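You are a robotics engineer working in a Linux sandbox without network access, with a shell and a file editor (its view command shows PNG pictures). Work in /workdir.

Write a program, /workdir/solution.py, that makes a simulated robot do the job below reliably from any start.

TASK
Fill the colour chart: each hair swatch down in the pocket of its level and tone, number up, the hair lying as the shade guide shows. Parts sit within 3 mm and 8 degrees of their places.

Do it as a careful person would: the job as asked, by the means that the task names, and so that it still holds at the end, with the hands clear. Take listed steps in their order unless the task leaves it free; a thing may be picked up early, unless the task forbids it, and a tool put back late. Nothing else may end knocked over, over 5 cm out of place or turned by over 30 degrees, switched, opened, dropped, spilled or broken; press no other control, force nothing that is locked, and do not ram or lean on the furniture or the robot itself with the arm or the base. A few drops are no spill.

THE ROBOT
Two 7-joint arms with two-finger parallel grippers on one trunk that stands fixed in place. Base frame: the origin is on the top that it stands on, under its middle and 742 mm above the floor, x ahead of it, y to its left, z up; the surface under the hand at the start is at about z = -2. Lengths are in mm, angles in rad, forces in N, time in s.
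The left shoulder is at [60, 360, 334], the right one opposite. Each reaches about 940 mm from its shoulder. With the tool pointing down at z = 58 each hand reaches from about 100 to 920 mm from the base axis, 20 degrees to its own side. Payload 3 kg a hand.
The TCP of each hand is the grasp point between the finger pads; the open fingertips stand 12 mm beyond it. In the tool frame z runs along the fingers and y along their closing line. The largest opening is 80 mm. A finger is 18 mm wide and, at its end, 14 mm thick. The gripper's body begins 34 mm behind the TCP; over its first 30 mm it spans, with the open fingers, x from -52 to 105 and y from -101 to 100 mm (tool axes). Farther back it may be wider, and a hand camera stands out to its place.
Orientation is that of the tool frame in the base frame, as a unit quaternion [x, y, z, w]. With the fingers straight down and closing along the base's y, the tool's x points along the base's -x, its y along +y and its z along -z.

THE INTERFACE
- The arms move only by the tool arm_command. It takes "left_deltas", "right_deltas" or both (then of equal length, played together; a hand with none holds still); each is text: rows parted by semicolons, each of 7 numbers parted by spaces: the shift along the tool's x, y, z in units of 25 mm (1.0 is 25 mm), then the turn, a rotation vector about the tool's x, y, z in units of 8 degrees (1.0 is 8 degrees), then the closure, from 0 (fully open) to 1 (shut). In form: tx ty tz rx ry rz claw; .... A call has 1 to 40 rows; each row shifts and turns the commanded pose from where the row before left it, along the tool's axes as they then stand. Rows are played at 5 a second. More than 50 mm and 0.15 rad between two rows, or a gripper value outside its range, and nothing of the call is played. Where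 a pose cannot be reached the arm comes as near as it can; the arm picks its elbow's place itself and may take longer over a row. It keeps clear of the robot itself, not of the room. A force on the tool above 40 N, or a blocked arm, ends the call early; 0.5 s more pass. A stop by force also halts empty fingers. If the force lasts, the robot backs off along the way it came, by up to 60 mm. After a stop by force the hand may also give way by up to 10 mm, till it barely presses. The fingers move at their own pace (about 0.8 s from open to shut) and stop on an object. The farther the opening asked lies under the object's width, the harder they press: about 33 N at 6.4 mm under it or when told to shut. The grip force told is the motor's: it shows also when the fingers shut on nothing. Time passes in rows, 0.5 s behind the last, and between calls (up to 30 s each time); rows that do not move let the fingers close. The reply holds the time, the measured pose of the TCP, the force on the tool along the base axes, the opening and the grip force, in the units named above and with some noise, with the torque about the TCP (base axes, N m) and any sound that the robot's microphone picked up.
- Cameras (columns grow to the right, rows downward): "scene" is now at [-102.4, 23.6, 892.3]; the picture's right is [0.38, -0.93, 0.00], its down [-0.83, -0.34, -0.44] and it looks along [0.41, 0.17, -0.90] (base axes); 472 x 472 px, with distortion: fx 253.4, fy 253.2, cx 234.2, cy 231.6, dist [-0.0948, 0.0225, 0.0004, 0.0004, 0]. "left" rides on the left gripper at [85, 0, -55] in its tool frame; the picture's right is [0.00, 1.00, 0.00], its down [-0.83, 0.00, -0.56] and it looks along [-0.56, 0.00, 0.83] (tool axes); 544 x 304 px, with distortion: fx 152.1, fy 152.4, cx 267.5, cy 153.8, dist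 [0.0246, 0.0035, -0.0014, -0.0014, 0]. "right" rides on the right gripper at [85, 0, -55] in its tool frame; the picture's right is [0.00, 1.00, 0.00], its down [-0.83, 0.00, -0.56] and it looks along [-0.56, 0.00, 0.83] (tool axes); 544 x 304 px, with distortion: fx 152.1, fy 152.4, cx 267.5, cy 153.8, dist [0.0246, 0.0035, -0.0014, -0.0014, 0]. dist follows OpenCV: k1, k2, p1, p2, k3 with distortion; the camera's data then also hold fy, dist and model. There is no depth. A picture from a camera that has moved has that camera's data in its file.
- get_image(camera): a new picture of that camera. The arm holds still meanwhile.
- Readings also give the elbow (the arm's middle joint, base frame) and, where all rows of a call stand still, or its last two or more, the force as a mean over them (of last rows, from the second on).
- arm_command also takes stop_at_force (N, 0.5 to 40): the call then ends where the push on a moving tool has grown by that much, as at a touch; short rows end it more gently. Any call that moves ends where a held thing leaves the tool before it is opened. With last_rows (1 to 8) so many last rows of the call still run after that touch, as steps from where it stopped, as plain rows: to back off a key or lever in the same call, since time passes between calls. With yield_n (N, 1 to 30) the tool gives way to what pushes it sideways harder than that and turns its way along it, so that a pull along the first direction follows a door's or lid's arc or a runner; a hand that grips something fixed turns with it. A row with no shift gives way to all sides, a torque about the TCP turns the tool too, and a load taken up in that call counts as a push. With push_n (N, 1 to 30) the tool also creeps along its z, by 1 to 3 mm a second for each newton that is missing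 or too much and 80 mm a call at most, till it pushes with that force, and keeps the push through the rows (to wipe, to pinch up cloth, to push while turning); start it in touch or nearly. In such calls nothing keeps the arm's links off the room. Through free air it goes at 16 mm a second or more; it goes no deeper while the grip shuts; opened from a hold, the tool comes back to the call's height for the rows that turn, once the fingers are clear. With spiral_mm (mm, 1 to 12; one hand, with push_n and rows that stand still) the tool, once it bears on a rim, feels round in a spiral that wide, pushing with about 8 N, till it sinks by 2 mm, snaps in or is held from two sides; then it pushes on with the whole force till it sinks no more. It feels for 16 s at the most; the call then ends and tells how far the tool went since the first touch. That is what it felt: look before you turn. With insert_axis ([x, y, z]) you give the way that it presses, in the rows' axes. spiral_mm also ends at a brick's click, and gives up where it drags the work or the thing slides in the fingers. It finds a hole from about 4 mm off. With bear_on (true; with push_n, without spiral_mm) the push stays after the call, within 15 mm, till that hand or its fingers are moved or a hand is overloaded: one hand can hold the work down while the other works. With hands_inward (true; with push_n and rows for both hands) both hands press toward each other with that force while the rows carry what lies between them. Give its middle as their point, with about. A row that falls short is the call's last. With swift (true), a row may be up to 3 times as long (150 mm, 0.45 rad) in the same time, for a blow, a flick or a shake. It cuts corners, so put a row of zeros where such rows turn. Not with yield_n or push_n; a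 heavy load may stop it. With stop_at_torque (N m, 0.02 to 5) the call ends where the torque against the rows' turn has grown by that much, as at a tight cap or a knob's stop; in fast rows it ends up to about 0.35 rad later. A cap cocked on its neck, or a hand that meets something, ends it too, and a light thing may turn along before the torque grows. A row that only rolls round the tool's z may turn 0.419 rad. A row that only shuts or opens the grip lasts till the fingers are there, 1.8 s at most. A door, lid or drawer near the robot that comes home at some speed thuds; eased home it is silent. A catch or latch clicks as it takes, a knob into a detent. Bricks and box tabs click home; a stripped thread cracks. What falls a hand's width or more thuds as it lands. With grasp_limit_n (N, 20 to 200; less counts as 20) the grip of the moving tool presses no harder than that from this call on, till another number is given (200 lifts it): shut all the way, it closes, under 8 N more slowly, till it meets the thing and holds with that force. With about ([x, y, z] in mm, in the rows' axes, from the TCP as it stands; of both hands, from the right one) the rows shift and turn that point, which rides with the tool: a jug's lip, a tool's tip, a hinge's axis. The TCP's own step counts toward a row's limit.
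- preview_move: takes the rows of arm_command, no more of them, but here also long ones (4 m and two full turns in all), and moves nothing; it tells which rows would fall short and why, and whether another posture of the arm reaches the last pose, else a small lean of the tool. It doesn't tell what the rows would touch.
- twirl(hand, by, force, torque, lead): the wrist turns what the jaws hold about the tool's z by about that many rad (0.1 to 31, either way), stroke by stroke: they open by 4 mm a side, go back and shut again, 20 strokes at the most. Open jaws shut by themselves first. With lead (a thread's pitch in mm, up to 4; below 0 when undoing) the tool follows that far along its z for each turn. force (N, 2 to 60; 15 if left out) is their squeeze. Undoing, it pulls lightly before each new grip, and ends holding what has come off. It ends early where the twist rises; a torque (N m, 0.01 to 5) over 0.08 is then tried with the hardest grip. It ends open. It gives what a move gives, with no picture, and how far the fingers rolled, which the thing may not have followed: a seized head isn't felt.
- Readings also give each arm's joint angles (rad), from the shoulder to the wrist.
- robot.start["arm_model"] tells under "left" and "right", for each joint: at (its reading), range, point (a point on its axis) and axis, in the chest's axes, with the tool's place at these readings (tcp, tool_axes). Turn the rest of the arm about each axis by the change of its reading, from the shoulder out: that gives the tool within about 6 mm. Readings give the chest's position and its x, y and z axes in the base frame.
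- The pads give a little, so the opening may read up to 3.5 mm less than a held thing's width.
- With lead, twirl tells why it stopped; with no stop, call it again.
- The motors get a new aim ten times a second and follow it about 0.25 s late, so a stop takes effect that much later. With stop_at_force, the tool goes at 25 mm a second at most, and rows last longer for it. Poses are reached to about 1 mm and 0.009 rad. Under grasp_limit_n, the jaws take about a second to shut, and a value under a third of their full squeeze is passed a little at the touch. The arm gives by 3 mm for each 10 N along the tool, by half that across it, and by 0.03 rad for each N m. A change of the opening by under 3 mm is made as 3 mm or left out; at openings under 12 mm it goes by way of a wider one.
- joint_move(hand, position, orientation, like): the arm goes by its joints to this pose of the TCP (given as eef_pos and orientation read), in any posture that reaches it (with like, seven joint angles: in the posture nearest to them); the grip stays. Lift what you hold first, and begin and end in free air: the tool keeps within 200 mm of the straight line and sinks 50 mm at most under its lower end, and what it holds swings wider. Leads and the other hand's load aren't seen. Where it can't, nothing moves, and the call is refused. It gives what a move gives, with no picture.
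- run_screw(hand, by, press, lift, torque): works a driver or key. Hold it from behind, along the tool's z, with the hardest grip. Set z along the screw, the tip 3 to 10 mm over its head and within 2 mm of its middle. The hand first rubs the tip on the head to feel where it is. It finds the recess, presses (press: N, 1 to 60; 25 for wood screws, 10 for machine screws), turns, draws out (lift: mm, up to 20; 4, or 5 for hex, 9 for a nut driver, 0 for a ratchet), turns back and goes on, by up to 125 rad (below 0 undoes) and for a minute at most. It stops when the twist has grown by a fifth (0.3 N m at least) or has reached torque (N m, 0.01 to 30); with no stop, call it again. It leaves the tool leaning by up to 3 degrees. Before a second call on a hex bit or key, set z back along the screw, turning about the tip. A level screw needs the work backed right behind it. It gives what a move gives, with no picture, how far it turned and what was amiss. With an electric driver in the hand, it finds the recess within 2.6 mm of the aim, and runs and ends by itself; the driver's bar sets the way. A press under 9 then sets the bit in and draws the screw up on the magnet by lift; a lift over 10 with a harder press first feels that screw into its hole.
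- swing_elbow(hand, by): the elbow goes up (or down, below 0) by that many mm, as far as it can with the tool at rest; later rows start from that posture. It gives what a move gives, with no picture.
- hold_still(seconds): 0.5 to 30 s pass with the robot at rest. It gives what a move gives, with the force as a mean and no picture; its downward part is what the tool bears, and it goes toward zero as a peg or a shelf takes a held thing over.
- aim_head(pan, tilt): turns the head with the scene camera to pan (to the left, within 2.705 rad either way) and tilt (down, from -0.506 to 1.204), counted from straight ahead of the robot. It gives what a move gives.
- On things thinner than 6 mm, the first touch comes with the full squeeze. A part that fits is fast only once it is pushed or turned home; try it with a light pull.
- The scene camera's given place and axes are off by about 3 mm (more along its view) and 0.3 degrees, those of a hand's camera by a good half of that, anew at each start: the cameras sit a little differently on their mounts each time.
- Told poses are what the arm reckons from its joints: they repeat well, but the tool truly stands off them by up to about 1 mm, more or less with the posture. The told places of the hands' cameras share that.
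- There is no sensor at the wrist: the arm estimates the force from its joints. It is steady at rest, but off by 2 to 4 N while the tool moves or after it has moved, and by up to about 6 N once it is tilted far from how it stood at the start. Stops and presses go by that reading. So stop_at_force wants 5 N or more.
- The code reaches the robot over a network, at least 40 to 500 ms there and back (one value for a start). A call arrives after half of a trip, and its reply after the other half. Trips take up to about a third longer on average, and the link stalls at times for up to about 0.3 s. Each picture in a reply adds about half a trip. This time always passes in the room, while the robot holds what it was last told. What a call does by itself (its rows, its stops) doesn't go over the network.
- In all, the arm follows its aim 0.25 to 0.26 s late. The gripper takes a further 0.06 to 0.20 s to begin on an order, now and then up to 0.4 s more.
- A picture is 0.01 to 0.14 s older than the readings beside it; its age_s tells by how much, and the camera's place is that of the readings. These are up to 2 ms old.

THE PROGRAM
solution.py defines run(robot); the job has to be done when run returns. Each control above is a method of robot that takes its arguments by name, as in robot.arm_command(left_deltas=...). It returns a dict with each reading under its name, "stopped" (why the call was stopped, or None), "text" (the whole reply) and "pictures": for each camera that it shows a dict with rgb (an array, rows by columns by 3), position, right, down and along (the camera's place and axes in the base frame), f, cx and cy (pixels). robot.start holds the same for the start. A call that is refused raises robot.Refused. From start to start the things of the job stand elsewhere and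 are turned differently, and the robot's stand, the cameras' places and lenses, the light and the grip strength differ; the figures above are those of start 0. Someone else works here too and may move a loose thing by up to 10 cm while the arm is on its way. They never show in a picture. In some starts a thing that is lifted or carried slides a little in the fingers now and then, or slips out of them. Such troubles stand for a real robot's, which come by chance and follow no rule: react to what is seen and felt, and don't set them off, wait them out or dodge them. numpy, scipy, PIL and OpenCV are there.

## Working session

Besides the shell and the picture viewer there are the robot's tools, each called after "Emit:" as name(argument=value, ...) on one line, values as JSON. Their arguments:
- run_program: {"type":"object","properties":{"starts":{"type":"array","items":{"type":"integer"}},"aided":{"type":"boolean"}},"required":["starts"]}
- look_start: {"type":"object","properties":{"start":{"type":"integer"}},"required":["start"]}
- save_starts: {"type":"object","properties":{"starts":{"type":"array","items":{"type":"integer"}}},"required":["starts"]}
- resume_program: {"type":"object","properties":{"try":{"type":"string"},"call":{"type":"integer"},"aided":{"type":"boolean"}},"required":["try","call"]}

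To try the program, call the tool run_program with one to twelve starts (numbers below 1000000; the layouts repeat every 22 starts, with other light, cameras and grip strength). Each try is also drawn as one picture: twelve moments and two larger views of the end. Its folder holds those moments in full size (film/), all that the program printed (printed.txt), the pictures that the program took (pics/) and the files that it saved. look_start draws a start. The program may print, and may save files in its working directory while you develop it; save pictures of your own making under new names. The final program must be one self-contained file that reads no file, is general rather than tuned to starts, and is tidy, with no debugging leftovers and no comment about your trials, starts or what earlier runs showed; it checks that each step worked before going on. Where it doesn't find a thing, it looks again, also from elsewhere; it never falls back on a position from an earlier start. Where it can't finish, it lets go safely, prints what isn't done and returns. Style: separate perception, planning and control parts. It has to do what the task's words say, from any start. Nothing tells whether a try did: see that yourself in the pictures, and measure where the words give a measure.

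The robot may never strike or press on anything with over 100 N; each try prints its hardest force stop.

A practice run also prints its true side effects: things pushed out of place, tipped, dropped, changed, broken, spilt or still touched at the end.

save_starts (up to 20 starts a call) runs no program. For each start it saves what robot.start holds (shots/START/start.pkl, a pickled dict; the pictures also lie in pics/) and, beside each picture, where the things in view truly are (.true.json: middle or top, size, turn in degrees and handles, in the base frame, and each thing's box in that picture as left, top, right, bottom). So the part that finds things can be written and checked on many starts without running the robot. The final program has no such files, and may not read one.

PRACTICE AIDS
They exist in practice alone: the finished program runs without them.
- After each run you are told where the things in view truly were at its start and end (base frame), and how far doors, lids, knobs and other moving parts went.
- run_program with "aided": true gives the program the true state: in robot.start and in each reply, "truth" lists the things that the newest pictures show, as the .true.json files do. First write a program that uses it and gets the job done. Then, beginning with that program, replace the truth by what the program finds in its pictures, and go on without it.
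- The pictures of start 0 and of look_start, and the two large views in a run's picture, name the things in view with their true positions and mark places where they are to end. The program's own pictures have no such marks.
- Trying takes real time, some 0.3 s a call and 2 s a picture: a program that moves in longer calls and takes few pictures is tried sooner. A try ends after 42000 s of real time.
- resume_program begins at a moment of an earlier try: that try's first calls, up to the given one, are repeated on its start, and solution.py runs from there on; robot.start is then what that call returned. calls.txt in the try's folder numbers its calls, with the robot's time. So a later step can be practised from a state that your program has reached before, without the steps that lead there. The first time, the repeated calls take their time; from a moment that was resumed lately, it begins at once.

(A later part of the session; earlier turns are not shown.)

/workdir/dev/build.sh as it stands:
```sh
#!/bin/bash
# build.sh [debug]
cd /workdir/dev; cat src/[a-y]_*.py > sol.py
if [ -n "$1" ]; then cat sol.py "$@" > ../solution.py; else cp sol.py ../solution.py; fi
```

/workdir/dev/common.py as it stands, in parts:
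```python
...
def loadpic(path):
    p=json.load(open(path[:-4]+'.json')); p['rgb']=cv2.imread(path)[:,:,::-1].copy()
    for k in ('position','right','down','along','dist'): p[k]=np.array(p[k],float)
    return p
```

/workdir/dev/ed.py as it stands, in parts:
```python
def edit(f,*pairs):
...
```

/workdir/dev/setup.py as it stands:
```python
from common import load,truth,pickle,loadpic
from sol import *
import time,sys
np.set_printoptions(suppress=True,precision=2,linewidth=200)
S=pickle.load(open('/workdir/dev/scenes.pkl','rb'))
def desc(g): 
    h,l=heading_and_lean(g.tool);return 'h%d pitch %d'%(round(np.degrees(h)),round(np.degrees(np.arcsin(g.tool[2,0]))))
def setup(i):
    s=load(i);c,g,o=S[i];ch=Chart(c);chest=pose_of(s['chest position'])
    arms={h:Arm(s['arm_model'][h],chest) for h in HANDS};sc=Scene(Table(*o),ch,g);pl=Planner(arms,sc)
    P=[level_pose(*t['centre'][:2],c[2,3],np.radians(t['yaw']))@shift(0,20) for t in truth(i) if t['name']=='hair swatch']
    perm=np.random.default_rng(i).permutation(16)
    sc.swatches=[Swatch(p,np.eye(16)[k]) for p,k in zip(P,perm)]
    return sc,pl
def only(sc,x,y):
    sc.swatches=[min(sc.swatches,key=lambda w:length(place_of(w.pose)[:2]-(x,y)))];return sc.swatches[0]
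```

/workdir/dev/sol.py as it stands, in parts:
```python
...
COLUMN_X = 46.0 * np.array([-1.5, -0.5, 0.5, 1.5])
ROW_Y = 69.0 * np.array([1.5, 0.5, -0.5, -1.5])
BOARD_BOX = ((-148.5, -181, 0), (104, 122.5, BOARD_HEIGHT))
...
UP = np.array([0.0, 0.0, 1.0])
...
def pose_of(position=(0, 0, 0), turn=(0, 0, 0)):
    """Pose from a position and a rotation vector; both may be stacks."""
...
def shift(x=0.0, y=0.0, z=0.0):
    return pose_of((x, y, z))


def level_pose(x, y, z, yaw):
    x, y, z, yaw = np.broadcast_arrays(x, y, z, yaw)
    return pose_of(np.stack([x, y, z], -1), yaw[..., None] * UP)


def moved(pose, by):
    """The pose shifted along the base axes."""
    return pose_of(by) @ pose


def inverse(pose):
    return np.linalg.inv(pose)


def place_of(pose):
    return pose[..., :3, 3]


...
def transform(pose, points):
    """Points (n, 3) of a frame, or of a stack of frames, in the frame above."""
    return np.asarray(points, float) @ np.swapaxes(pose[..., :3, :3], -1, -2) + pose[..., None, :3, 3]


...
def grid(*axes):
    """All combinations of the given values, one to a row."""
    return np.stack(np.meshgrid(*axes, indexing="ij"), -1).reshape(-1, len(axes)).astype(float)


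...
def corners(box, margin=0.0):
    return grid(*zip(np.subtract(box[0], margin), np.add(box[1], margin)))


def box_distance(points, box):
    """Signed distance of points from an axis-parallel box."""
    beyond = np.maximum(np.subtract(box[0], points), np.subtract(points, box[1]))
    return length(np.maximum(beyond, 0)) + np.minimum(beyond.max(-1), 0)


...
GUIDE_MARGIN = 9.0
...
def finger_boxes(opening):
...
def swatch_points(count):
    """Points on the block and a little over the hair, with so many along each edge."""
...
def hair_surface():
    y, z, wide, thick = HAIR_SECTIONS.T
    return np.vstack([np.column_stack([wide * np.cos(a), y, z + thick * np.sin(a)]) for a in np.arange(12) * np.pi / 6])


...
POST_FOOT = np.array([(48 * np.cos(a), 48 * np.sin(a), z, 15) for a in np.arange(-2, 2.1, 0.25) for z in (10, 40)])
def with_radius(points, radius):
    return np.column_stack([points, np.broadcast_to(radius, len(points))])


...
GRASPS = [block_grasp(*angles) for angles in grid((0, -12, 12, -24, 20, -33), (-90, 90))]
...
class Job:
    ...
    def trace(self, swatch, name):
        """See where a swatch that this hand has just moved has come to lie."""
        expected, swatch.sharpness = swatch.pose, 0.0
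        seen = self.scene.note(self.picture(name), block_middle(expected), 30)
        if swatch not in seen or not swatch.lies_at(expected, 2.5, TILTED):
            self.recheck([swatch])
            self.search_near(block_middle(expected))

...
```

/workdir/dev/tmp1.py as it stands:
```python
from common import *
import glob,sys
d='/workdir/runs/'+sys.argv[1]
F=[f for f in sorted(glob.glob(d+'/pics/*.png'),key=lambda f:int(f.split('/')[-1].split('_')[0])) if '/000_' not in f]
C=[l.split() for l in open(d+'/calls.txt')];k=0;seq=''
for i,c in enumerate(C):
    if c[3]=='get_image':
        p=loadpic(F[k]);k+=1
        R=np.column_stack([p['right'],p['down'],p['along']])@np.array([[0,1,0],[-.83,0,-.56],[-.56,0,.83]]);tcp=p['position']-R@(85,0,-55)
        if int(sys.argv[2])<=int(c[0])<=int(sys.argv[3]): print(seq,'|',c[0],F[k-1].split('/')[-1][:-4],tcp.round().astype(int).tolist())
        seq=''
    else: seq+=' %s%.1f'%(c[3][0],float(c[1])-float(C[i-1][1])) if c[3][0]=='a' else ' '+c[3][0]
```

```bash
cd /workdir/dev
cat > tmp2.py <<'E'
from common import *
from sol import *
mid=np.array([[483,42],[481,-4],[481,-50],[479,-96],[414,44],[413,-2],[410,-95],[345,46],[342,-46],[341,-92],[275,47],[272,-91]],float)
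idx=[0,1,2,3,4,5,7,8,10,11,12,15]
loc=np.array([(COLUMN_X[i%4],ROW_Y[i//4]-20) for i in idx])
f=lambda p:(transform(level_pose(p[0],p[1],0,p[2]),np.c_[loc,np.zeros(len(loc))])[:,:2]-mid).ravel()
p=least_squares(f,[398,-25,-1.6]).x;print(p,np.degrees(p[2]),abs(f(p)).max())
chart=level_pose(p[0],p[1],-10,p[2])
def gap(tool,op):
    pts=np.vstack([grid(*[np.linspace(a,b,15) for a,b in zip(*box)]) for box in finger_boxes(op)])
    on=transform(inverse(chart)@tool,pts)
    cs=transform(inverse(chart)@tool,np.vstack([corners(b) for b in finger_boxes(op)]))
    return box_distance(on,BOARD_BOX).min().round(1),box_distance(cs,BOARD_BOX).min().round(1)
tool=pose_of([531.3,150.3,15.0],Rotation.from_quat([0.983,-0.054,0.174,0.011]).as_rotvec())
for dz in (0,-2,-4): print(dz,gap(moved(tool,dz*UP),32.2))
sw={'a':level_pose(552,148,-10,np.radians(84))@shift(y=20),'b':level_pose(254,168,-10,np.radians(-128))@shift(y=20)}
for n in '375_left 383_left 395_left 410_right 421_right 455_right'.split():
    q=loadpic('/workdir/runs/025_start2204/pics/%s.png'%n)
    R=np.column_stack([q['right'],q['down'],q['along']])@np.array([[0,1,0],[-.83,0,-.56],[-.56,0,.83]]);tcp=q['position']-R@(85,0,-55)
    s=sw['a' if tcp[0]>400 else 'b']
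    k=int(np.argmax([np.trace((s@g.tool)[:3,:3].T@R) for g in GRASPS]))
    t=s@GRASPS[k].tool
    print(n,k,place_of(t).round(1),tcp.round(1),gap(t,32.2))
for s in sw.values(): print([gap(s@g.tool,32.2) for g in GRASPS])
E
python3 tmp2.py | sed 's/np.float64//g'
```

```text
[397.41573204 -24.82169063  -1.5968686 ] -91.49383115223479 0.8237547663836011
0 ((0.5), (0.5))
-2 ((0.4), (0.4))
-4 ((0.4), (0.4))
375_left 8 [531.1 150.2  11.2] [530.7 151.8  55.1] ((0.3), (0.3))
383_left 3 [270.3 155.3  10.5] [270.6 156.5  53.5] ((0.0), (0.4))
395_left 1 [532.1 150.1   8.9] [532.  149.6  52.5] ((0.3), (0.6))
410_right 4 [531.5 150.2  10.5] [531.5 149.   53.7] ((0.3), (0.4))
421_right 3 [270.3 155.3  10.5] [270.7 154.9  53.5] ((0.0), (0.4))
455_right 1 [532.1 150.1   8.9] [532.  150.2  52.1] ((0.3), (0.6))
[((0.3), (0.6)), ((0.3), (0.6)), ((0.3), (0.7)), ((0.3), (0.4)), ((0.3), (0.4)), ((0.3), (0.7)), ((0.8), (3.9)), ((0.3), (0.9)), ((0.3), (0.3)), ((0.5), (2.8)), ((1.4), (6.4)), ((0.7), (2.8))]
[((-0.9), (-0.9)), ((-0.9), (-0.9)), ((-0.3), (0.2)), ((0.0), (0.4)), ((0.0), (0.4)), ((-0.3), (0.2)), ((1.4), (3.8)), ((0.9), (1.8)), ((0.5), (1.3)), ((1.0), (2.7)), ((2.0), (5.9)), ((1.6), (3.0))]
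```

```bash
cd /workdir/dev; cat logs.py | head -40; cat dbg.py | head -70; cat ev.sh; ls ../runs/026_start2210 ../runs/025_start2200/film
```

```text
from common import *
from sol import *
import glob,time,sys
np.set_printoptions(suppress=True,precision=2,linewidth=200)
def runlog(n,st='*'):
    d=glob.glob('/workdir/runs/%03d_start%s'%(int(n),st))[0];L=pickle.load(open(d+'/log.pkl','rb'))
    F=[f for f in sorted(glob.glob(d+'/pics/*.png'),key=lambda f:int(f.split('/')[-1].split('_')[0])) if '/000_' not in f]
    assert len(F)==len(L),(len(F),len(L))
    for l,f in zip(L,F): l['file']=f
    return L
def view(l,hide=True):
    p=loadpic(l['file'])
    if l['cam']=='scene': return View(p)
    v=View(p,l['mount'] if np.ndim(l['mount'])==2 else pose_of(l['mount']),l['blur'])
    if hide: v.hide_gripper(l['tool'],l['width'])
    return v
def crop(v,P,half=30,k=8,lines=()):
    c=v.project(P).round().astype(int)-half
    M=np.array([[k,0,-k*c[0]+(k-1)/2],[0,k,-k*c[1]+(k-1)/2]],float)
    im=cv2.warpAffine(v.rgb[:,:,::-1].astype(np.uint8),M,(2*half*k,)*2,flags=cv2.INTER_CUBIC)
    for L,col in zip(lines,((0,0,255),(0,255,0),(255,0,0),(0,255,255))*9): cv2.polylines(im,[(16*(v.project(L)@M[:,:2].T+M[:,2])).astype(np.int32)],True,col,1,cv2.LINE_AA,4)
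    return im
def mont(ims,cols,f='/workdir/tmp/a.png'):
    ims=list(ims);ims+=[ims[0]*0]*(-len(ims)%cols);cv2.imwrite(f,np.vstack([np.hstack(ims[i:i+cols]) for i in range(0,len(ims),cols)]))
TOP=np.array([(-10,-8,18),(10,-8,18),(10,8,18),(-10,8,18.)])


# ---- debug wrapper ----
import time, pickle, traceback
np.set_printoptions(suppress=True,precision=2,linewidth=220)
LOG=[];DBG={'truth':[]}
def _p(*a): print('%6.1f'%DBG['job'].hands['left'].readings['clock'],*a)
def _pp(P): return '%s %.1f'%(place_of(P).round(1),np.degrees(yaw_of(P)))+(' tilt %.0f'%np.degrees(tilt_of(P)) if tilt_of(P)>.02 else '')
def _wrap(cls,name,after=None,before=None):
    f=getattr(cls,name)
    def g(self,*a,**k):
        if before: before(self,*a,**k)
        r=f(self,*a,**k)
        if after: after(self,r,*a,**k)
        return r
    setattr(cls,name,g)
class _R:
    def __init__(s,r): s.r=r;s.start=r.start;s.Refused=r.Refused;s.n=0
    def __getattr__(s,k):
        f=getattr(s.r,k)
        def g(**a):
            r=f(**a);s.n+=1
            if k=='get_image':
                DBG['truth']=r.get('truth',[]);c=a['camera'];j=DBG['job'];h=j.hands.get(c)
                LOG.append(dict(n=s.n,cam=c,truth=DBG['truth'],tool=h and h.tool,width=h and h.width,mount=h and h.mount,blur=h and h.blur,phase=DBG.get('phase'),chart=j.scene and j.scene.chart.pose,guide=j.scene and j.scene.guide,notes=[]))
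            if k=='preview_move' and 'short' in r['text']: _p('   PREVIEW',r['text'][:170],'...',r['text'][-130:])
            if k=='arm_command' and (r['stopped'] or 'out of reach' in r['text']):
                h=[x for x in HANDS if x+'_deltas' in a][0];_p('   STOP #%d'%s.n,(r['stopped'] or r['text'][r['text'].index('out of reach'):])[:130],r[h+'_eef_pos'],r[h+'_ft_force'],r[h+'_gripper_width'])
            if 'spiral_mm' in a: _p('   SPIRAL',[x[-22:] for x in r['text'].split('\n') if 'first touch' in x])
            if k=='joint_move': _p('   posture',a['hand'],np.array(a['position']),DBG['job'].hands[a['hand']].joints[2],'->',r[a['hand']+'_joint angles'][2],round(a['like'][2],2),r['stopped'] or '')
            return r
        return g
def _move(self,m):
    DBG['phase']=m.kind;_p('#%d'%self.robot.n,m.kind.upper(),m.swatch.shade,m.hand,'cost %.1f'%m.cost,_pp(m.swatch.pose),'h%d p%d'%(np.degrees(heading_and_lean(m.grasp.tool)[0]).round(),np.degrees(np.arcsin(m.grasp.tool[2,0])).round()),'' if m.kind=='insert' else 'op%d turn%d '%(m.grasp.opening,np.degrees(m.grasp.turn))+_pp(m.target))
for _k in ('insert','relay','slide'): _wrap(Job,_k,before=_move)
_wrap(Job,'look_at',before=lambda s,p,h=0,e=():(DBG.update(phase='look'),_p('#%d'%s.robot.n,'look',p.round(),h,len(e) or '')))
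_wrap(Job,'search',before=lambda s:_p('SEARCH',s.scene.lacking()),after=lambda s,r:_p('search done',s.scene.lacking(),len(s.scene.swatches)))
_wrap(Job,'study_chart',lambda s,r,n:_p('chart',n,r,_pp(s.scene.chart.pose),s.scene.chart.levels,s.scene.chart.tones,'blur %.1f'%s.hands[n].blur,'mount',place_of(s.hands[n].mount),np.degrees(turn_between(np.eye(4),s.hands[n].mount))))
_wrap(Job,'find_scene',lambda s,r:_p('guide',_pp(s.scene.guide@shift(0,96.5)),[(t['centre'],t['yaw']) for l in LOG for t in l['truth'] if t['name']!='hair swatch'][:1]))
_wrap(Hand,'seat',lambda s,r,g,*a:_p('   seat',r,(place_of(s.tool)-place_of(g))@g[:3,:3],'F',s.reading('ft_force'),s.width))
_fn=find_numbers
def find_numbers(view,*a):
    t=time.time();R=_fn(view,*a);LOG[-1]['notes']+=[('read',r.pose,r.scores,r.sharpness) for r in R]
    _p('   read',' '.join('%s(%.2f/%.1f/%.1f)'%(r.shade,r.scores.max(),r.sharpness,-np.sort(r.evidence)[-2]) for r in R),'%.1fs'%(time.time()-t));return R
_fh=find_held
def find_held(view,tool,held,shade,*a):
    P=tool@held;F=refine(P,(.5,3,3,.15,.01,.02),number_clues([view],shade));r=_fh(view,tool,held,shade,*a);LOG[-1]['notes'].append(('held',held,shade,r))
    _p('   held',place_of(inverse(P)@F),np.degrees(turn_between(P,F)),clue_scores(number_clues([view],shade),P),clue_scores(number_clues([view],shade),F),'' if r is held else 'LOST' if r is None else ('SLID',place_of(inverse(held)@r),np.degrees(turn_between(held,r))));return r
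_fs=find_shape
def find_shape(*a):
    r=_fs(*a);_p('   SHAPE',None if r is None else _pp(r));LOG[-1]['notes'].append(('shape',r));return r
_wrap(Hand,'grip',lambda s,r,o,*a:o or _p('   grip',s.width))
_lp=locate_pocket
def locate_pocket(view,chart,shade,filled):
    r=_lp(view,chart,shade,filled);LOG[-1]['notes'].append(('pocket',r,shade,set(filled)));_p('   pocket',place_of(inverse(chart.pocket(shade))@r));return r
_wrap(Job,'__init__',lambda s,r,*a:DBG.update(job=s))
_run=run
def run(robot):
    t=time.process_time()
    try: _run(_R(robot))
    except Exception: print(traceback.format_exc())
    pickle.dump(LOG,open('log.pkl','wb'));print('cpu %.0f'%(time.process_time()-t),'pics',len(LOG));print(' '*2300+'.')
_wrap(Job,'trace',lambda s,r,*a:[_p('   TRUE',[(t['centre'],t['yaw'],t['tilt']) for t in T]) for T in [[t for t in DBG['truth'] if t['name']=='hair swatch' and t['tilt']>2]] if T])
#!/bin/bash
# ev.sh run start [from] [lines]
grep -E 'RELAY|PUSH|DRAG|TUG|DROP|SHAPE|Setback|SEARCH|passed its|left the tool|blocked|Error|seat False|grip' /workdir/runs/$(printf %03d $1)_start$2/printed.txt | grep -v 'grip 19\.[0-6]\|grip 0.0\|on purpose' | sed 's/^ *[0-9.]* *//; s/stopped in row//; s/; the command[^[]*/ /; s/\.0\([], ,)]\)/\1/g; s/  */ /g; s/\[ /[/g; s/an overturned swatch/OV/; s/Setback: /!/; s/\([0-9][0-9]\)\.[0-9] /\1 /g' | cut -c1-150 | tail -n +${3:-1} | head -${4:-60}
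../runs/025_start2200/film:
00_0s.png
01_33s.png
02_57s.png
03_100s.png
04_148s.png
05_214s.png
06_271s.png
07_373s.png
08_517s.png
09_690s.png
10_767s.png
11_884s.png

../runs/026_start2210:
calls.txt
film
film.png
log.pkl
pics
printed.txt
solution.py
```

```bash
cd /workdir/runs; for d in 026_* 020_*; do echo "== $d"; grep -B3 -A2 'passed its' $d/printed.txt | cut -c1-230 | sed 's/  */ /g'; done | head -80; grep -c 'left the tool' 026_*/printed.txt 020_*/printed.txt
```

```text
== 026_start2202
== 026_start2204
== 026_start2210
== 020_start22
== 020_start33
== 020_start34
== 020_start36
== 020_start37
== 020_start41
== 020_start42
== 020_start43
026_start2202/printed.txt:0
026_start2204/printed.txt:1
026_start2210/printed.txt:1
020_start22/printed.txt:0
020_start33/printed.txt:1
020_start34/printed.txt:0
020_start36/printed.txt:2
020_start37/printed.txt:0
020_start41/printed.txt:0
020_start42/printed.txt:0
020_start43/printed.txt:0
```

```bash
cd /workdir/runs; cat 026_*/printed.txt 020_*/printed.txt 021_*/printed.txt | grep STOP | sed 's/.*STOP #[0-9]* //; s/stopped in row [0-9]* ([a-z]* hand): //; s/\[.*//; s/[0-9.]\+/N/g' | sort | uniq -c | sort -rn | cut -c1-200; for s in 2200 2202 2210 2211; do echo == $s; cat 025_start$s/printed.txt; wc -l 025_start$s/calls.txt; grep -c joint_move 025_start$s/calls.txt; done
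```

```text
    116 the force on the tool changed by as much as was asked; the commanded pose now lies on the row's lin 
     85 the force on the tool changed by as much as was asked; the commanded pose now lies on the row's line 
     70 it sank and bears again, or is held from two sides; the commanded pose is now the measured one 
     68 the force on the tool changed by as much as was asked; the commanded pose now lies on the row's li 
     10 the held thing left the tool; the commanded pose is now the measured one 
      3 out of reach, approached as far as the arm can: row N (row N: the arm would meet the robot's body; short by N mm and N rad)
      1 the force on the tool passed its limit at N N (the readings are from after the stop); the commanded 
== 2200
Setback: there is no clear way.
All swatches are in their pockets.
510 025_start2200/calls.txt
30
== 2202
Setback: swatch 6.1 isn't as it was thought to be.
All swatches are in their pockets.
466 025_start2202/calls.txt
16
== 2210
Setback: the arm was stopped on its way.
Setback: the arm was stopped on its way.
Setback: swatch 6.3 didn't go into its pocket.
Setback: there is no clear way.
All swatches are in their pockets.
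461 025_start2210/calls.txt
26
== 2211
All swatches are in their pockets.
482 025_start2211/calls.txt
66
```

```bash
cd /workdir/dev; python3 tmp1.py 025_start2211 0 600 | awk -F'|' '{n=gsub(/ a/," a",$1); if (n>=3) print $0}' | sed 's/_left/L/; s/_right/R/; s/ a/ /g; s/, /,/g'; echo; python3 tmp1.py 025_start2200 0 600 | awk -F'|' '{n=gsub(/ a/," a",$1); if (n>=3) print $0}' | sed 's/_left/L/; s/_right/R/; s/ a/ /g; s/, /,/g'
```

```text
 p 3.8 p 2.2 j j 1.8   20 024R [282,-39,175]
 4.4 1.2 1.3 p 2.8   73 091R [435,-123,56]
 2.7 2.1 1.0 1.2   78 097R [435,-123,56]
 4.1 1.2 1.4 p 5.4   90 112R [356,-150,56]
 2.6 2.0 1.4 1.2   95 117R [355,-150,54]
 4.5 1.2 1.4 p 3.4   107 131R [447,-78,58]
 2.4 0.8 0.8 0.8 2.0 5.6 1.5 1.2   116 142R [446,-79,58]
 4.1 1.2 1.4 p 3.4   128 156R [424,-167,56]
 2.5 0.8 1.6 8.3 1.0 1.3   135 164R [423,-166,57]
 4.4 1.2 1.4 p 7.0   147 178R [247,-26,56]
 2.6 0.7 0.8 0.8 2.3 1.5 1.2   155 186R [247,-27,56]
 4.0 1.2 1.4 p 3.6   167 199R [289,-133,56]
 2.6 0.8 0.8 0.8 2.1 1.4 1.3   175 208R [289,-134,57]
 5.0 1.4 1.4 p 5.8   190 225L [458,-36,56]
 2.6 0.8 0.8 0.8 1.8 7.0 1.0 1.2   199 235L [458,-35,57]
 4.0 1.2 1.4 p 4.3   211 248L [223,-117,56]
 2.4 0.8 0.8 0.7 2.0 1.5 1.2   219 256L [223,-117,55]
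 4.1 1.2 1.4 j p 6.8 j j j 2.2   242 281L [369,-107,58]
 2.6 0.8 2.0 1.9 1.2   248 287L [369,-107,56]
 5.3 1.0 1.4 j p 4.4 j 0.8 j j j j j   265 305L [256,19,59]
 2.6 0.8 0.8 0.8 1.8 8.8 1.5 1.2   274 315L [257,20,59]
 3.8 1.2 1.4 p 4.4 j j j j   298 340L [313,-43,56]
 2.5 1.5 8.7 1.0 1.2   304 347L [312,-43,58]
 j p 2.5 j j j j j 5.8 p 4.2   316 359R [470,-289,57]
 3.9 1.2 1.4 j j j p 3.6   328 372R [379,-61,58]
 2.6 1.5 7.9 1.5 1.2   334 378R [379,-61,57]
 3.7 1.2 1.4 p 5.7 3.9 1.1 1.4   354 399R [475,161,66]
 4.0 1.0 1.4 p 7.8   368 414R [325,0,56]
 2.6 2.1 1.0 1.2   373 419R [323,0,56]
 4.3 1.2 1.4 p 1.4 3.5 1.1 1.4   385 432R [188,206,66]
 4.4 1.0 1.4 p 6.6   394 442R [390,-18,56]
 2.6 0.8 0.8 0.8 2.0 1.9 1.2   402 450R [390,-16,52]
 4.9 1.0 1.4 p 3.2 3.2 1.0 1.4   414 463R [330,-356,60]
 4.1 1.0 1.4 p 2.4   430 479L [235,-72,57]
 2.7 0.8 0.8 0.8 2.2 1.5 1.3   438 487L [234,-72,59]
 5.1 1.2 1.4 p 3.0 3.5 1.2 1.4   453 503L [224,-230,67]
 5.0 1.0 1.4 p 3.0   462 512L [300,-89,57]
 3.1 2.0 1.4 1.2   467 518L [301,-89,55]

 4.2 1.1 1.5 p 6.4   76 095L [484,99,60]
 2.8 0.9 0.9 0.9 2.1 1.5 1.3   84 104L [483,99,56]
 4.3 1.0 1.5 p 3.5   99 121L [338,48,59]
 2.7 0.9 0.9 0.9 1.9 1.5 1.3   107 130L [338,48,57]
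 4.4 1.1 1.5 p 6.9   119 145L [402,115,59]
 2.8 2.1 2.1 1.3   124 150L [402,115,56]
 4.0 1.1 1.5 p 3.4   136 164L [385,195,60]
 2.7 0.9 0.9 0.9 2.3 1.0 1.4   144 172L [384,196,59]
 4.1 1.3 1.6 p 3.9   156 186L [289,96,58]
 2.7 0.9 0.9 0.9 2.1 2.0 1.3   164 194L [288,96,55]
 3.9 1.4 1.5 p 1.9   176 207L [320,130,59]
 2.7 1.0 0.9 0.8 2.4 1.6 1.3   184 216L [320,130,59]
 4.2 1.1 1.6 p 4.5   196 229L [353,161,59]
 2.9 0.9 0.8 1.0 2.2 1.5 1.3   204 238L [353,162,59]
 4.1 1.1 1.5 p 5.0   216 251L [435,147,59]
 2.7 1.0 2.0 1.6 1.3   222 258L [433,148,56]
 4.2 1.3 1.5 p 1.9   234 271L [271,176,59]
 2.8 0.8 2.2 1.6 1.3   240 277L [270,177,60]
 3.9 1.1 1.5 p 4.5   254 292R [335,245,61]
 2.7 0.9 2.2 1.5 1.3   260 299R [335,245,58]
 3.9 1.1 1.5 p 4.1   275 315L [304,210,60]
 2.7 1.0 0.9 2.2 1.1 1.4   282 322L [303,210,60]
 4.1 1.1 1.5 p 7.3   295 336L [451,67,64]
 2.3 1.3 p p p 0.8 j p 2.0 j j j j 3.9 2.5 1.1 1.5   313 355L [541,212,71]
 4.2 1.2 1.5 p 4.9   325 368L [452,66,59]
 2.7 1.0 2.4 1.1 1.3   331 374L [451,66,59]
 4.1 1.4 1.6 p 3.1 3.8 1.3 1.6   346 390L [568,183,60]
 4.3 1.1 1.5 p 5.1   358 403L [239,143,60]
 2.8 0.9 1.0 0.8 2.2 1.1 1.3   366 411L [239,144,59]
 p 4.3 j p 8.9 1.1   373 419R [267,349,60]
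 4.2 1.1 1.6 p 2.4 4.0 1.2 1.4   385 432R [399,333,62]
 4.1 1.3 2.0 j p 6.9 j j j 2.6   402 449R [421,34,60]
 2.7 0.9 0.9 0.9 1.8 5.6 1.1 1.2   411 459R [419,36,61]
 4.4 2.1 5.3 1.2 1.5   423 472R [187,-35,57]
 3.6 1.3 1.5 p 4.2   435 484R [388,0,59]
 2.7 1.7 8.2 1.7 1.3   441 490R [388,-1,59]
 5.2 1.9 5.5 1.1 1.5   456 506L [136,177,57]
 p 4.9 3.7 1.2 1.5 p 2.3   475 526R [371,79,59]
 3.0 0.9 1.9 5.7 1.6 1.3   482 533R [370,80,59]
```

```bash
cd /workdir/dev; grep -n "BOARD_BOX\|TABS_BOX" src/*.py; sed -n '/^def grid/,/^$/p;/^def span/,/^$/p;/^def corners/,/^$/p;/^def box_distance/,/^$/p' src/a_*.py; cat ed.py; cat t_plan.py; cat t_cover.py
```

```text
src/a_geometry.py:49:BOARD_BOX = ((-148.5, -181, 0), (104, 122.5, BOARD_HEIGHT))
src/a_geometry.py:50:TABS_BOX = ((-167, -26, 0), (122, -4, 5))
src/a_geometry.py:224:        return box_distance(local + UP, BOARD_BOX) < 0
src/b_perception.py:274:    (x0, y0, _), (x1, y1, z) = BOARD_BOX
src/b_perception.py:686:        view.hide(transform(self.chart.pose, corners(BOARD_BOX, 6)))
src/b_perception.py:687:        view.hide(transform(self.chart.pose, corners(TABS_BOX, 6)))
src/c_planning.py:212:        chart = np.minimum(box_distance(on_chart, BOARD_BOX), box_distance(on_chart, TABS_BOX))
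def grid(*axes):
    """All combinations of the given values, one to a row."""
    return np.stack(np.meshgrid(*axes, indexing="ij"), -1).reshape(-1, len(axes)).astype(float)

def span(reach, step):
    """Values from -reach to reach that include zero."""
    return step * np.arange(-int(reach / step + 1e-6), int(reach / step + 1e-6) + 1)

def corners(box, margin=0.0):
    return grid(*zip(np.subtract(box[0], margin), np.add(box[1], margin)))

def box_distance(points, box):
    """Signed distance of points from an axis-parallel box."""
    beyond = np.maximum(np.subtract(box[0], points), np.subtract(points, box[1]))
    return length(np.maximum(beyond, 0)) + np.minimum(beyond.max(-1), 0)

def edit(f,*pairs):
    p='/workdir/dev/src/'+[n for n in __import__('os').listdir('/workdir/dev/src') if n.startswith(f+'_')][0] if len(f)==1 else f
    s=open(p).read()
    for a,b in zip(pairs[::2],pairs[1::2]):
        if isinstance(a,tuple):
            assert s.count(a[0])==1,(s.count(a[0]),a[0]);i=s.index(a[0]);j=s.index(a[1],i+1) if a[1] else len(s);s=s[:i]+b+s[j:]
        else:
            assert s.count(a)==1,(s.count(a),a);s=s.replace(a,b)
    open(p,'w').write(s)
from common import load,truth,pickle
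from sol import *
import time,sys
np.set_printoptions(suppress=True,precision=2,linewidth=200)
rng=np.random.default_rng(0);S=pickle.load(open('scenes.pkl','rb'));n=collections.Counter()
def desc(g): 
    h,l=heading_and_lean(g.tool);return 'h%d pitch %d'%(round(np.degrees(h)),round(np.degrees(np.arcsin(g.tool[2,0]))))
for i in map(int,sys.argv[1:]):
    s=load(i);c,g,o=S[i];ch=Chart(c);chest=pose_of(s['chest position']);t0=time.time()
    arms={h:Arm(s['arm_model'][h],chest) for h in HANDS};sc=Scene(Table(*o),ch,g);pl=Planner(arms,sc)
    P=[level_pose(*t['centre'][:2],c[2,3],np.radians(t['yaw']))@shift(0,20) for t in truth(i) if t['name']=='hair swatch']
    perm=np.random.default_rng(i).permutation(16)
    sc.swatches=[Swatch(p,np.eye(16)[k]) for p,k in zip(P,perm)]
    tools={h:pose_of(s[h+'_eef_pos'],Rotation.from_quat(s[h+'_orientation']).as_rotvec()) for h in HANDS};J={h:np.array(s[h+'_joint angles']) for h in HANDS};rows=[0]
    def go(h,goal,op,sw=None,held=None):
        t=time.time();r=next(routes(pl.room(h,sw,J[other_hand(h)]),tools[h],J[h],goal,op,held),None)
        if r is None or time.time()-t>2: print('    ROUTE',r is not None,h,place_of(tools[h]),place_of(goal),'%.1fs'%(time.time()-t))
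        if r is not None:
            r,q=r;rows[0]+=len(r);n['elbow']+=safe_stretch(pl.room(h,sw,J[other_hand(h)]),J[h],r,q)<len(r)-1
            for a,b in zip(r,r[1:]): assert length(turn_between(a,b))<.149
            if held is not None and r[:,2,3].max()>c[2,3]+90: print('    high carry',r[:,2,3].max().round())
        tools[h]=goal;J[h]=arms[h].solve(goal[None])[0][0]
    for h in HANDS: go(h,pl.rests[h],80)
    for sw in sc.swatches:
        if not pl.outlooks(place_of(sw.pose)+18*UP,65,tools): print('no outlook',place_of(sw.pose))
    act=None
    for k in range(28):
        if not sc.loose():break
        m=pl.next_move(sc.swatches,act);n[m.kind]+=1
        if m.kind is None: print('   STUCK',[(place_of(w.pose).round(),np.degrees(yaw_of(w.pose)).round()) for w in sc.loose()]);break
        if m.cost>EASY or m.kind!='insert': print('  ',m.kind,m.hand,'%.1f'%m.cost,place_of(m.swatch.pose)[:2].round(),np.degrees(yaw_of(m.swatch.pose)).round(),desc(m.grasp),m.grasp.opening,'y%d z%d'%tuple(m.grasp.tool[1:3,3]),(place_of(m.target)-place_of(m.swatch.pose))[:2].round(),'INTR'*int(pl.room(m.hand).intrusion((m.swatch.pose@m.grasp.tool)[None])[0]>0))
        if act and act!=m.hand: go(act,pl.rests[act],32)
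        act=m.hand;go(act,moved(m.swatch.pose@m.grasp.tool,LIFT*UP),32)
        goal=moved(m.target@m.grasp.tool,(LIFT-10*(m.kind=='insert'))*UP)
        if m.kind in('push','drag','tug'): tools[act]=goal;J[act]=arms[act].solve(goal[None])[0][0]
        else: go(act,goal,20,m.swatch,inverse(m.grasp.tool))
        m.swatch.pose=m.target
        for _ in range(20*(m.kind=='push')):
            P=m.target@level_pose(*rng.normal(0,6,2)-(0,10),0,rng.normal(0,.5))@shift(y=10)
            if pl.room(act,m.swatch).ground_slack(P[None])[0]>0: m.swatch.pose=P;break
    print('L',i,'moves',k,'rows',rows,'%.0fs'%(time.time()-t0),flush=True)
print(n)
from setup import *
def case(seed):
    rng=np.random.default_rng(seed);zone=('foot','foot','post','guide')[seed%4]
    while True:
        L=int(rng.integers(22));sc,pl=setup(L);a=rng.uniform(-np.pi,np.pi);d=np.array([np.cos(a),np.sin(a),0])
        p={'foot':(60,rng.choice([-360,360]),0)+rng.uniform(110,160)*d,'post':rng.uniform(90,125)*d,'guide':transform(sc.guide,[(rng.uniform(-220,220),-rng.uniform(30,45),0)])[0]}[zone]
        k=transform(inverse(sc.chart.pose),[p])[0]
        P=level_pose(*p[:2],sc.chart.table,rng.uniform(-np.pi,np.pi))@shift(0,20)
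        pts=transform(P,SWATCH_POINTS*(1,1,0)+UP)
        if abs(k[0])<470 and -355<k[1]<235 and p[0]>30 and box_distance(transform(inverse(sc.chart.pose),pts),BOARD_BOX).min()>8: break
    sc.swatches=[Swatch(P,np.eye(16)[rng.integers(16)])]
    return rng,zone,L,p,sc,pl
if __name__=='__main__':
  for seed in eval(sys.argv[1]):
    rng,zone,L,p,sc,pl=case(seed);sw=sc.swatches[0];y0=np.degrees(yaw_of(sw.pose));log=[];t0=time.time()
    if not pl.outlooks(place_of(sw.pose)+18*UP,65,pl.rests): log.append('NOLOOK')
    for k in range(8):
        if not sc.loose(): break
        m=pl.next_move(sc.swatches,None)
        if m.kind is None: log.append('STUCK');break
        h=m.hand;r=next(routes(pl.room(h),pl.rests[h],pl.rest_joints[h],moved(sw.pose@m.grasp.tool,LIFT*UP),m.grasp.opening),None)
        if r is None: log.append('NOROUTE');pl.note_failure(m);continue
        log.append('%s%d'%(m.kind[0],m.cost)+'*'*int(pl.room(m.hand).intrusion((sw.pose@m.grasp.tool)[None])[0]>0)+('@%d,%d'%tuple(m.target[:2,3]))*(len(sys.argv)>2));sw.pose=m.target
    else: log.append('LONG')
    print(seed,zone,'L%d'%L,p[:2].round().astype(int).tolist(),int(y0),' '.join(log),flush=True)
```

```bash
cd /workdir/dev; python3 - <<'E'
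from ed import edit
edit('c',
'''FINGER_MARGIN = 1.0
''','''FINGER_MARGIN = 1.0
EDGE_MARGIN = 2.0
''',
'''SWATCH_POINTS, HAIR_SURFACE = swatch_points(3), hair_surface()
''','''def board_edge():
    """Points round the chart's board, so far under its top that their margin ends flush with it."""
    (x0, y0, _), (x1, y1, top) = BOARD_BOX
    z = [top - EDGE_MARGIN]
    return np.vstack([grid(np.linspace(x0, x1, 60), (y0, y1), z), grid((x0, x1), np.linspace(y0, y1, 70), z)])


SWATCH_POINTS, HAIR_SURFACE, BOARD_EDGE = swatch_points(3), hair_surface(), board_edge()
''',
'''        self.things = np.vstack([with_radius(edges, GUIDE_MARGIN), with_radius(np.vstack(low), 0), POST_FOOT])
''','''        board = with_radius(transform(chart.pose, BOARD_EDGE), EDGE_MARGIN)
        self.things = np.vstack([with_radius(edges, GUIDE_MARGIN), with_radius(np.vstack(low), 0), board, POST_FOOT])
''')
E
./build.sh; grep -n "\.things" src/*.py
export OMP_NUM_THREADS=1; (python3 t_plan.py $(seq 0 10) > ../tmp/p1.txt 2>&1 &  python3 t_plan.py $(seq 11 21) > ../tmp/p2.txt 2>&1; wait); grep -hE '^L|STUCK|ROUTE|Counter|Error|outlook' ../tmp/p1.txt ../tmp/p2.txt | cut -c1-150
```

```text
src/c_planning.py:210:        self.things = np.vstack([with_radius(edges, GUIDE_MARGIN), with_radius(np.vstack(low), 0), board, POST_FOOT])
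src/c_planning.py:230:        low = self.things[self.things[:, 2] < self.chart.table + 30]
src/c_planning.py:254:        return self.box_slack(tools, finger_boxes(opening), np.vstack([self.things, self.feet]), 100) - FINGER_MARGIN
src/c_planning.py:257:        return self.box_slack(swatches, (BLOCK_BOX, HAIR_BOX), self.things, 70) - BODY_MARGIN
src/c_planning.py:262:        hand = self.box_slack(tools, HAND_BOXES, np.vstack([self.things, self.robot, self.own_foot]), 190) - BODY_MARGIN
L 0 moves 21 rows [874] 58s
L 1 moves 20 rows [1004] 42s
L 2 moves 19 rows [900] 31s
L 3 moves 18 rows [863] 22s
L 4 moves 18 rows [841] 32s
L 5 moves 19 rows [881] 35s
L 6 moves 19 rows [878] 56s
L 7 moves 19 rows [858] 42s
L 8 moves 19 rows [795] 32s
L 9 moves 21 rows [1006] 51s
L 10 moves 18 rows [772] 22s
Counter({'insert': 176, 'elbow': 55, 'relay': 28, 'tug': 4, 'push': 2, 'drag': 1})
L 11 moves 19 rows [931] 54s
    ROUTE True left [283.3  117.53  59.9 ] [238.94 527.45  62.49] 2.4s
    ROUTE True left [270.05 254.9   62.49] [ 90.17 556.15  58.79] 2.9s
L 12 moves 20 rows [811] 45s
L 13 moves 21 rows [769] 55s
L 14 moves 25 rows [1004] 84s
L 15 moves 24 rows [957] 106s
L 16 moves 18 rows [970] 21s
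L 17 moves 19 rows [916] 32s
L 18 moves 19 rows [873] 31s
L 19 moves 19 rows [865] 40s
L 20 moves 21 rows [1004] 35s
L 21 moves 17 rows [646] 15s
Counter({'insert': 174, 'elbow': 53, 'relay': 37, 'tug': 7, 'push': 2, 'drag': 2})
```

```bash
cd /workdir/dev; grep -B5 '^L 4 ' ../tmp/p1.txt | cut -c1-120
sed -e "s/zone=('foot','foot','post','guide')\[seed%4\]/zone='edge'/" -e "s/p={'foot'/p={'edge':transform(sc.chart.pose,[(rng.uniform(-190,150),rng.uniform(-220,160),0)])[0],'foot'/" -e "s/box_distance(transform(inverse(sc.chart.pose),pts),BOARD_BOX).min()>8/0<box_distance(transform(inverse(sc.chart.pose),pts),BOARD_BOX).min()<15 and box_distance(transform(inverse(sc.chart.pose),pts),TABS_BOX).min()>0/" t_cover.py > t_edge.py
export OMP_NUM_THREADS=1; (python3 t_edge.py 'range(0,30)' > ../tmp/e1.txt 2>&1 & python3 t_edge.py 'range(30,60)' > ../tmp/e2.txt 2>&1; wait); cat ../tmp/e1.txt ../tmp/e2.txt | sed 's/.*\] -\?[0-9]* //' | tr '\n' '|'; grep -hE 'STUCK|LONG|NO' ../tmp/e?.txt
```

```text
   relay right 7.3 [ 218. -430.] 19.0 h90 pitch 44 32.0 y-2 z21 [103.  71.] 
L 3 moves 18 rows [863] 22s
   relay right 3.8 [270. 156.] -128.0 h-90 pitch 0 32.0 y0 z23 [-2. 10.] 
   relay right 4.0 [532. 150.] 84.0 h90 pitch 0 32.0 y-6 z18 [-37.  10.] 
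   insert left 4.4 [127.  -5.] 63.0 h-90 pitch -24 32.0 y-1 z21 [235.   6.] 
L 4 moves 18 rows [841] 32s
t9 i1|r4 i0|r3 i0|r5 i0|i0|i0|i1|r3 i0|r8 i0|t10 i3|r4 i0|r3 i0|r4 i0|i1|r5 i0|r7 i0|i0|i0|r5 i0|i1|t8 i0|t13 i3|r3 i0|r3 i0|r4 i0|i0|r5 i0|i0|r4 i0|r5 i0|i1|i0|i1|r3 i0|i0|r5 i0|r3 i0|r3 i0|i0|i0|r4 i0|r3 i0|r3 i0|r4 i0|r5 i0|i0|i0|r3 i0|r3 i0|r6 i0|r8 i0|i0|i1|i3|STUCK|r5 i0|i2|i0|r3 i0|i0|54 edge L12 [153, 350] -141 STUCK
```

```bash
cd /workdir/dev; ./build.sh dbg.py
```

```text
(no output)
```

Emit:
run_program(starts=[2212,2213,2214,2215,2216,2217,2218,2219,2220,2221,2226,2233])

```text
start 2212: the program ran to its end; ended at 750 s after 427 calls; force stops 0; side effects: none; picture: runs/028_start2212/film.png
truly, at the start (base frame, mm): hair swatch middle [302.0, 21.0, -1.0], turned -76.0 degrees; hair swatch middle [268.0, -58.0, -1.0], turned 21.0 degrees; hair swatch middle [263.0, -162.0, -1.0], turned 147.0 degrees; hair swatch middle [398.0, 522.0, -1.0], turned 160.0 degrees; hair swatch middle [456.0, -60.0, -1.0], turned -51.0 degrees; hair swatch middle [341.0, -204.0, -1.0], turned 8.0 degrees; hair swatch middle [559.0, 553.0, -1.0], turned 57.0 degrees; hair swatch middle [494.0, 506.0, -1.0], turned -157.0 degrees; hair swatch middle [341.0, 406.0, -1.0], turned -79.0 degrees; hair swatch middle [389.0, -30.0, -1.0], turned -166.0 degrees; hair swatch middle [507.0, -126.0, -1.0], turned 13.0 degrees; hair swatch middle [443.0, 451.0, -1.0], turned -166.0 degrees; hair swatch middle [478.0, 37.0, -1.0], turned 89.0 degrees; hair swatch middle [268.0, 456.0, -1.0], turned -176.0 degrees; shade guide middle [679.0, 239.0, 123.0], turned -84.0 degrees
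truly, at the end (base frame, mm): hair swatch middle [452.0, 271.0, 9.0], turned -84.0 degrees; hair swatch middle [457.0, 226.0, 9.0], turned -84.0 degrees; hair swatch middle [461.0, 180.0, 9.0], turned -84.0 degrees; hair swatch middle [466.0, 134.0, 9.0], turned -84.0 degrees; hair swatch middle [383.0, 265.0, 9.0], turned -84.0 degrees; hair swatch middle [388.0, 219.0, 9.0], turned -84.0 degrees; hair swatch middle [393.0, 173.0, 9.0], turned -84.0 degrees; hair swatch middle [397.0, 128.0, 9.0], turned -84.0 degrees; hair swatch middle [314.0, 257.0, 9.0], turned -84.0 degrees; hair swatch middle [319.0, 212.0, 9.0], turned -84.0 degrees; hair swatch middle [324.0, 167.0, 9.0], turned -85.0 degrees; hair swatch middle [328.0, 120.0, 9.0], turned -84.0 degrees; hair swatch middle [246.0, 251.0, 9.0], turned -84.0 degrees; hair swatch middle [250.0, 204.0, 9.0], turned -84.0 degrees; hair swatch middle [255.0, 159.0, 9.0], turned -84.0 degrees; hair swatch middle [260.0, 114.0, 9.0], turned -84.0 degrees
2.2/7.0) 11.0s
 747.8    posture left [369.  391.6 494.6] -0.269 -> -0.129 -0.13 
 749.1    posture left [369.  391.6 494.6] -0.129 -> -0.003 0.0 
All swatches are in their pockets.
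cpu 136 pics 88
                                                                                                                                                                                                                                                                                                                                                                                                                                                                                                                                                                                                                                                                                                                                                                                                                                                                                                                                                                                                                                                                                                                                                                                                                                                                                                                                                                                                                                                                                                                                                                                                                                                                                                                                                                                                                                                                                                                                                                                                                                                                                                                                                                                                                                                                                                                                                                                            .

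start 2213: the program ran to its end; ended at 779 s after 501 calls; force stops 1, the hardest at 40 N; side effects: none; picture: runs/028_start2213/film.png
truly, at the start (base frame, mm): hair swatch middle [200.0, -316.0, 3.0], turned -119.0 degrees; hair swatch middle [611.0, -324.0, 3.0], turned -122.0 degrees; hair swatch middle [212.0, 129.0, 3.0], turned 44.0 degrees; hair swatch middle [353.0, -358.0, 3.0], turned 167.0 degrees; hair swatch middle [136.0, 110.0, 3.0], turned -76.0 degrees; hair swatch middle [167.0, -205.0, 3.0], turned -146.0 degrees; hair swatch middle [323.0, -285.0, 3.0], turned -132.0 degrees; hair swatch middle [50.0, 209.0, 3.0], turned -73.0 degrees; hair swatch middle [259.0, 68.0, 3.0], turned -79.0 degrees; hair swatch middle [144.0, -118.0, 3.0], turned -56.0 degrees; hair swatch middle [473.0, -289.0, 3.0], turned -162.0 degrees; hair swatch middle [188.0, 224.0, 3.0], turned 90.0 degrees; hair swatch middle [465.0, -410.0, 3.0], turned -55.0 degrees; hair swatch middle [366.0, 184.0, 3.0], turned -87.0 degrees; hair swatch middle [404.0, -273.0, 3.0], turned -146.0 degrees; hair swatch middle [394.0, 302.0, 3.0], turned 43.0 degrees
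truly, at the end (base frame, mm): hair swatch middle [463.0, -8.0, 13.0], turned -78.0 degrees; hair swatch middle [473.0, -52.0, 13.0], turned -78.0 degrees; hair swatch middle [483.0, -97.0, 13.0], turned -78.0 degrees; hair swatch middle [493.0, -142.0, 13.0], turned -77.0 degrees; hair swatch middle [395.0, -23.0, 13.0], turned -78.0 degrees; hair swatch middle [406.0, -68.0, 13.0], turned -77.0 degrees; hair swatch middle [416.0, -112.0, 13.0], turned -77.0 degrees; hair swatch middle [426.0, -158.0, 13.0], turned -77.0 degrees; hair swatch middle [328.0, -39.0, 13.0], turned -77.0 degrees; hair swatch middle [338.0, -83.0, 13.0], turned -77.0 degrees; hair swatch middle [349.0, -128.0, 13.0], turned -77.0 degrees; hair swatch middle [359.0, -173.0, 13.0], turned -77.0 degrees; hair swatch middle [262.0, -54.0, 13.0], turned -77.0 degrees; hair swatch middle [272.0, -99.0, 13.0], turned -77.0 degrees; hair swatch middle [281.0, -143.0, 13.0], turned -77.0 degrees; hair swatch middle [292.0, -189.0, 13.0], turned -77.0 degrees
1. -50.  13.] 0 
 772.9    read 6.4(0.99/1.0/0.6) 8.6(0.99/1.3/1.5) 6.6(0.99/1.5/1.9) 4.4(0.99/1.0/1.6) 4.6(0.99/1.7/5.4) 10.6(0.99/1.1/1.2) 3.3s
All swatches are in their pockets.
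cpu 158 pics 104
                                                                                                                                                                                                                                                                                                                                                                                                                                                                                                                                                                                                                                                                                                                                                                                                                                                                                                                                                                                                                                                                                                                                                                                                                                                                                                                                                                                                                                                                                                                                                                                                                                                                                                                                                                                                                                                                                                                                                                                                                                                                                                                                                                                                                                                                                                                                                                                            .

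start 2214: the program ran to its end; ended at 1223 s after 688 calls; force stops 0; side effects: none; picture: runs/028_start2214/film.png
truly, at the start (base frame, mm): hair swatch middle [448.0, 6.0, 0.0], turned -8.0 degrees; hair swatch middle [92.0, 112.0, 0.0], turned -126.0 degrees; hair swatch middle [590.0, 307.0, 0.0], turned -173.0 degrees; hair swatch middle [154.0, -90.0, 0.0], turned 58.0 degrees; hair swatch middle [35.0, -90.0, 0.0], turned 114.0 degrees; hair swatch middle [272.0, -55.0, 0.0], turned 95.0 degrees; hair swatch middle [501.0, 81.0, 0.0], turned 127.0 degrees; hair swatch middle [512.0, 350.0, 0.0], turned -71.0 degrees; hair swatch middle [305.0, 384.0, 0.0], turned 121.0 degrees; hair swatch middle [382.0, -111.0, 0.0], turned -104.0 degrees; hair swatch middle [344.0, 509.0, 0.0], turned 78.0 degrees; hair swatch middle [328.0, -180.0, 0.0], turned 156.0 degrees; hair swatch middle [394.0, 362.0, 0.0], turned -129.0 degrees; hair swatch middle [229.0, -256.0, 0.0], turned -111.0 degrees; hair swatch middle [526.0, 550.0, 0.0], turned -60.0 degrees; shade guide middle [632.0, 35.0, 124.0], turned -124.0 degrees
truly, at the end (base frame, mm): hair swatch middle [461.0, 137.0, 10.0], turned -124.0 degrees; hair swatch middle [435.0, 98.0, 10.0], turned -124.0 degrees; hair swatch middle [410.0, 60.0, 10.0], turned -124.0 degrees; hair swatch middle [385.0, 22.0, 10.0], turned -124.0 degrees; hair swatch middle [403.0, 174.0, 10.0], turned -123.0 degrees; hair swatch middle [378.0, 137.0, 10.0], turned -124.0 degrees; hair swatch middle [352.0, 98.0, 10.0], turned -124.0 degrees; hair swatch middle [327.0, 60.0, 10.0], turned -124.0 degrees; hair swatch middle [345.0, 213.0, 10.0], turned -123.0 degrees; hair swatch middle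 [321.0, 175.0, 10.0], turned -124.0 degrees; hair swatch middle [295.0, 136.0, 10.0], turned -124.0 degrees; hair swatch middle [269.0, 98.0, 10.0], turned -124.0 degrees; hair swatch middle [288.0, 251.0, 10.0], turned -124.0 degrees; hair swatch middle [263.0, 213.0, 10.0], turned -124.0 degrees; hair swatch middle [237.0, 174.0, 10.0], turned -124.0 degrees; hair swatch middle [212.0, 136.0, 10.0], turned -123.0 degrees
 10.4(0.99/1.6/3.1) 10.3(0.98/1.2/1.1) 10.6(0.99/2.0/4.9) 4.6(0.98/1.4/2.8) 2.1s
1222.3    posture left [368.1 391.6 494.2] -0.073 -> -0.009 0.0 
All swatches are in their pockets.
cpu 322 pics 138
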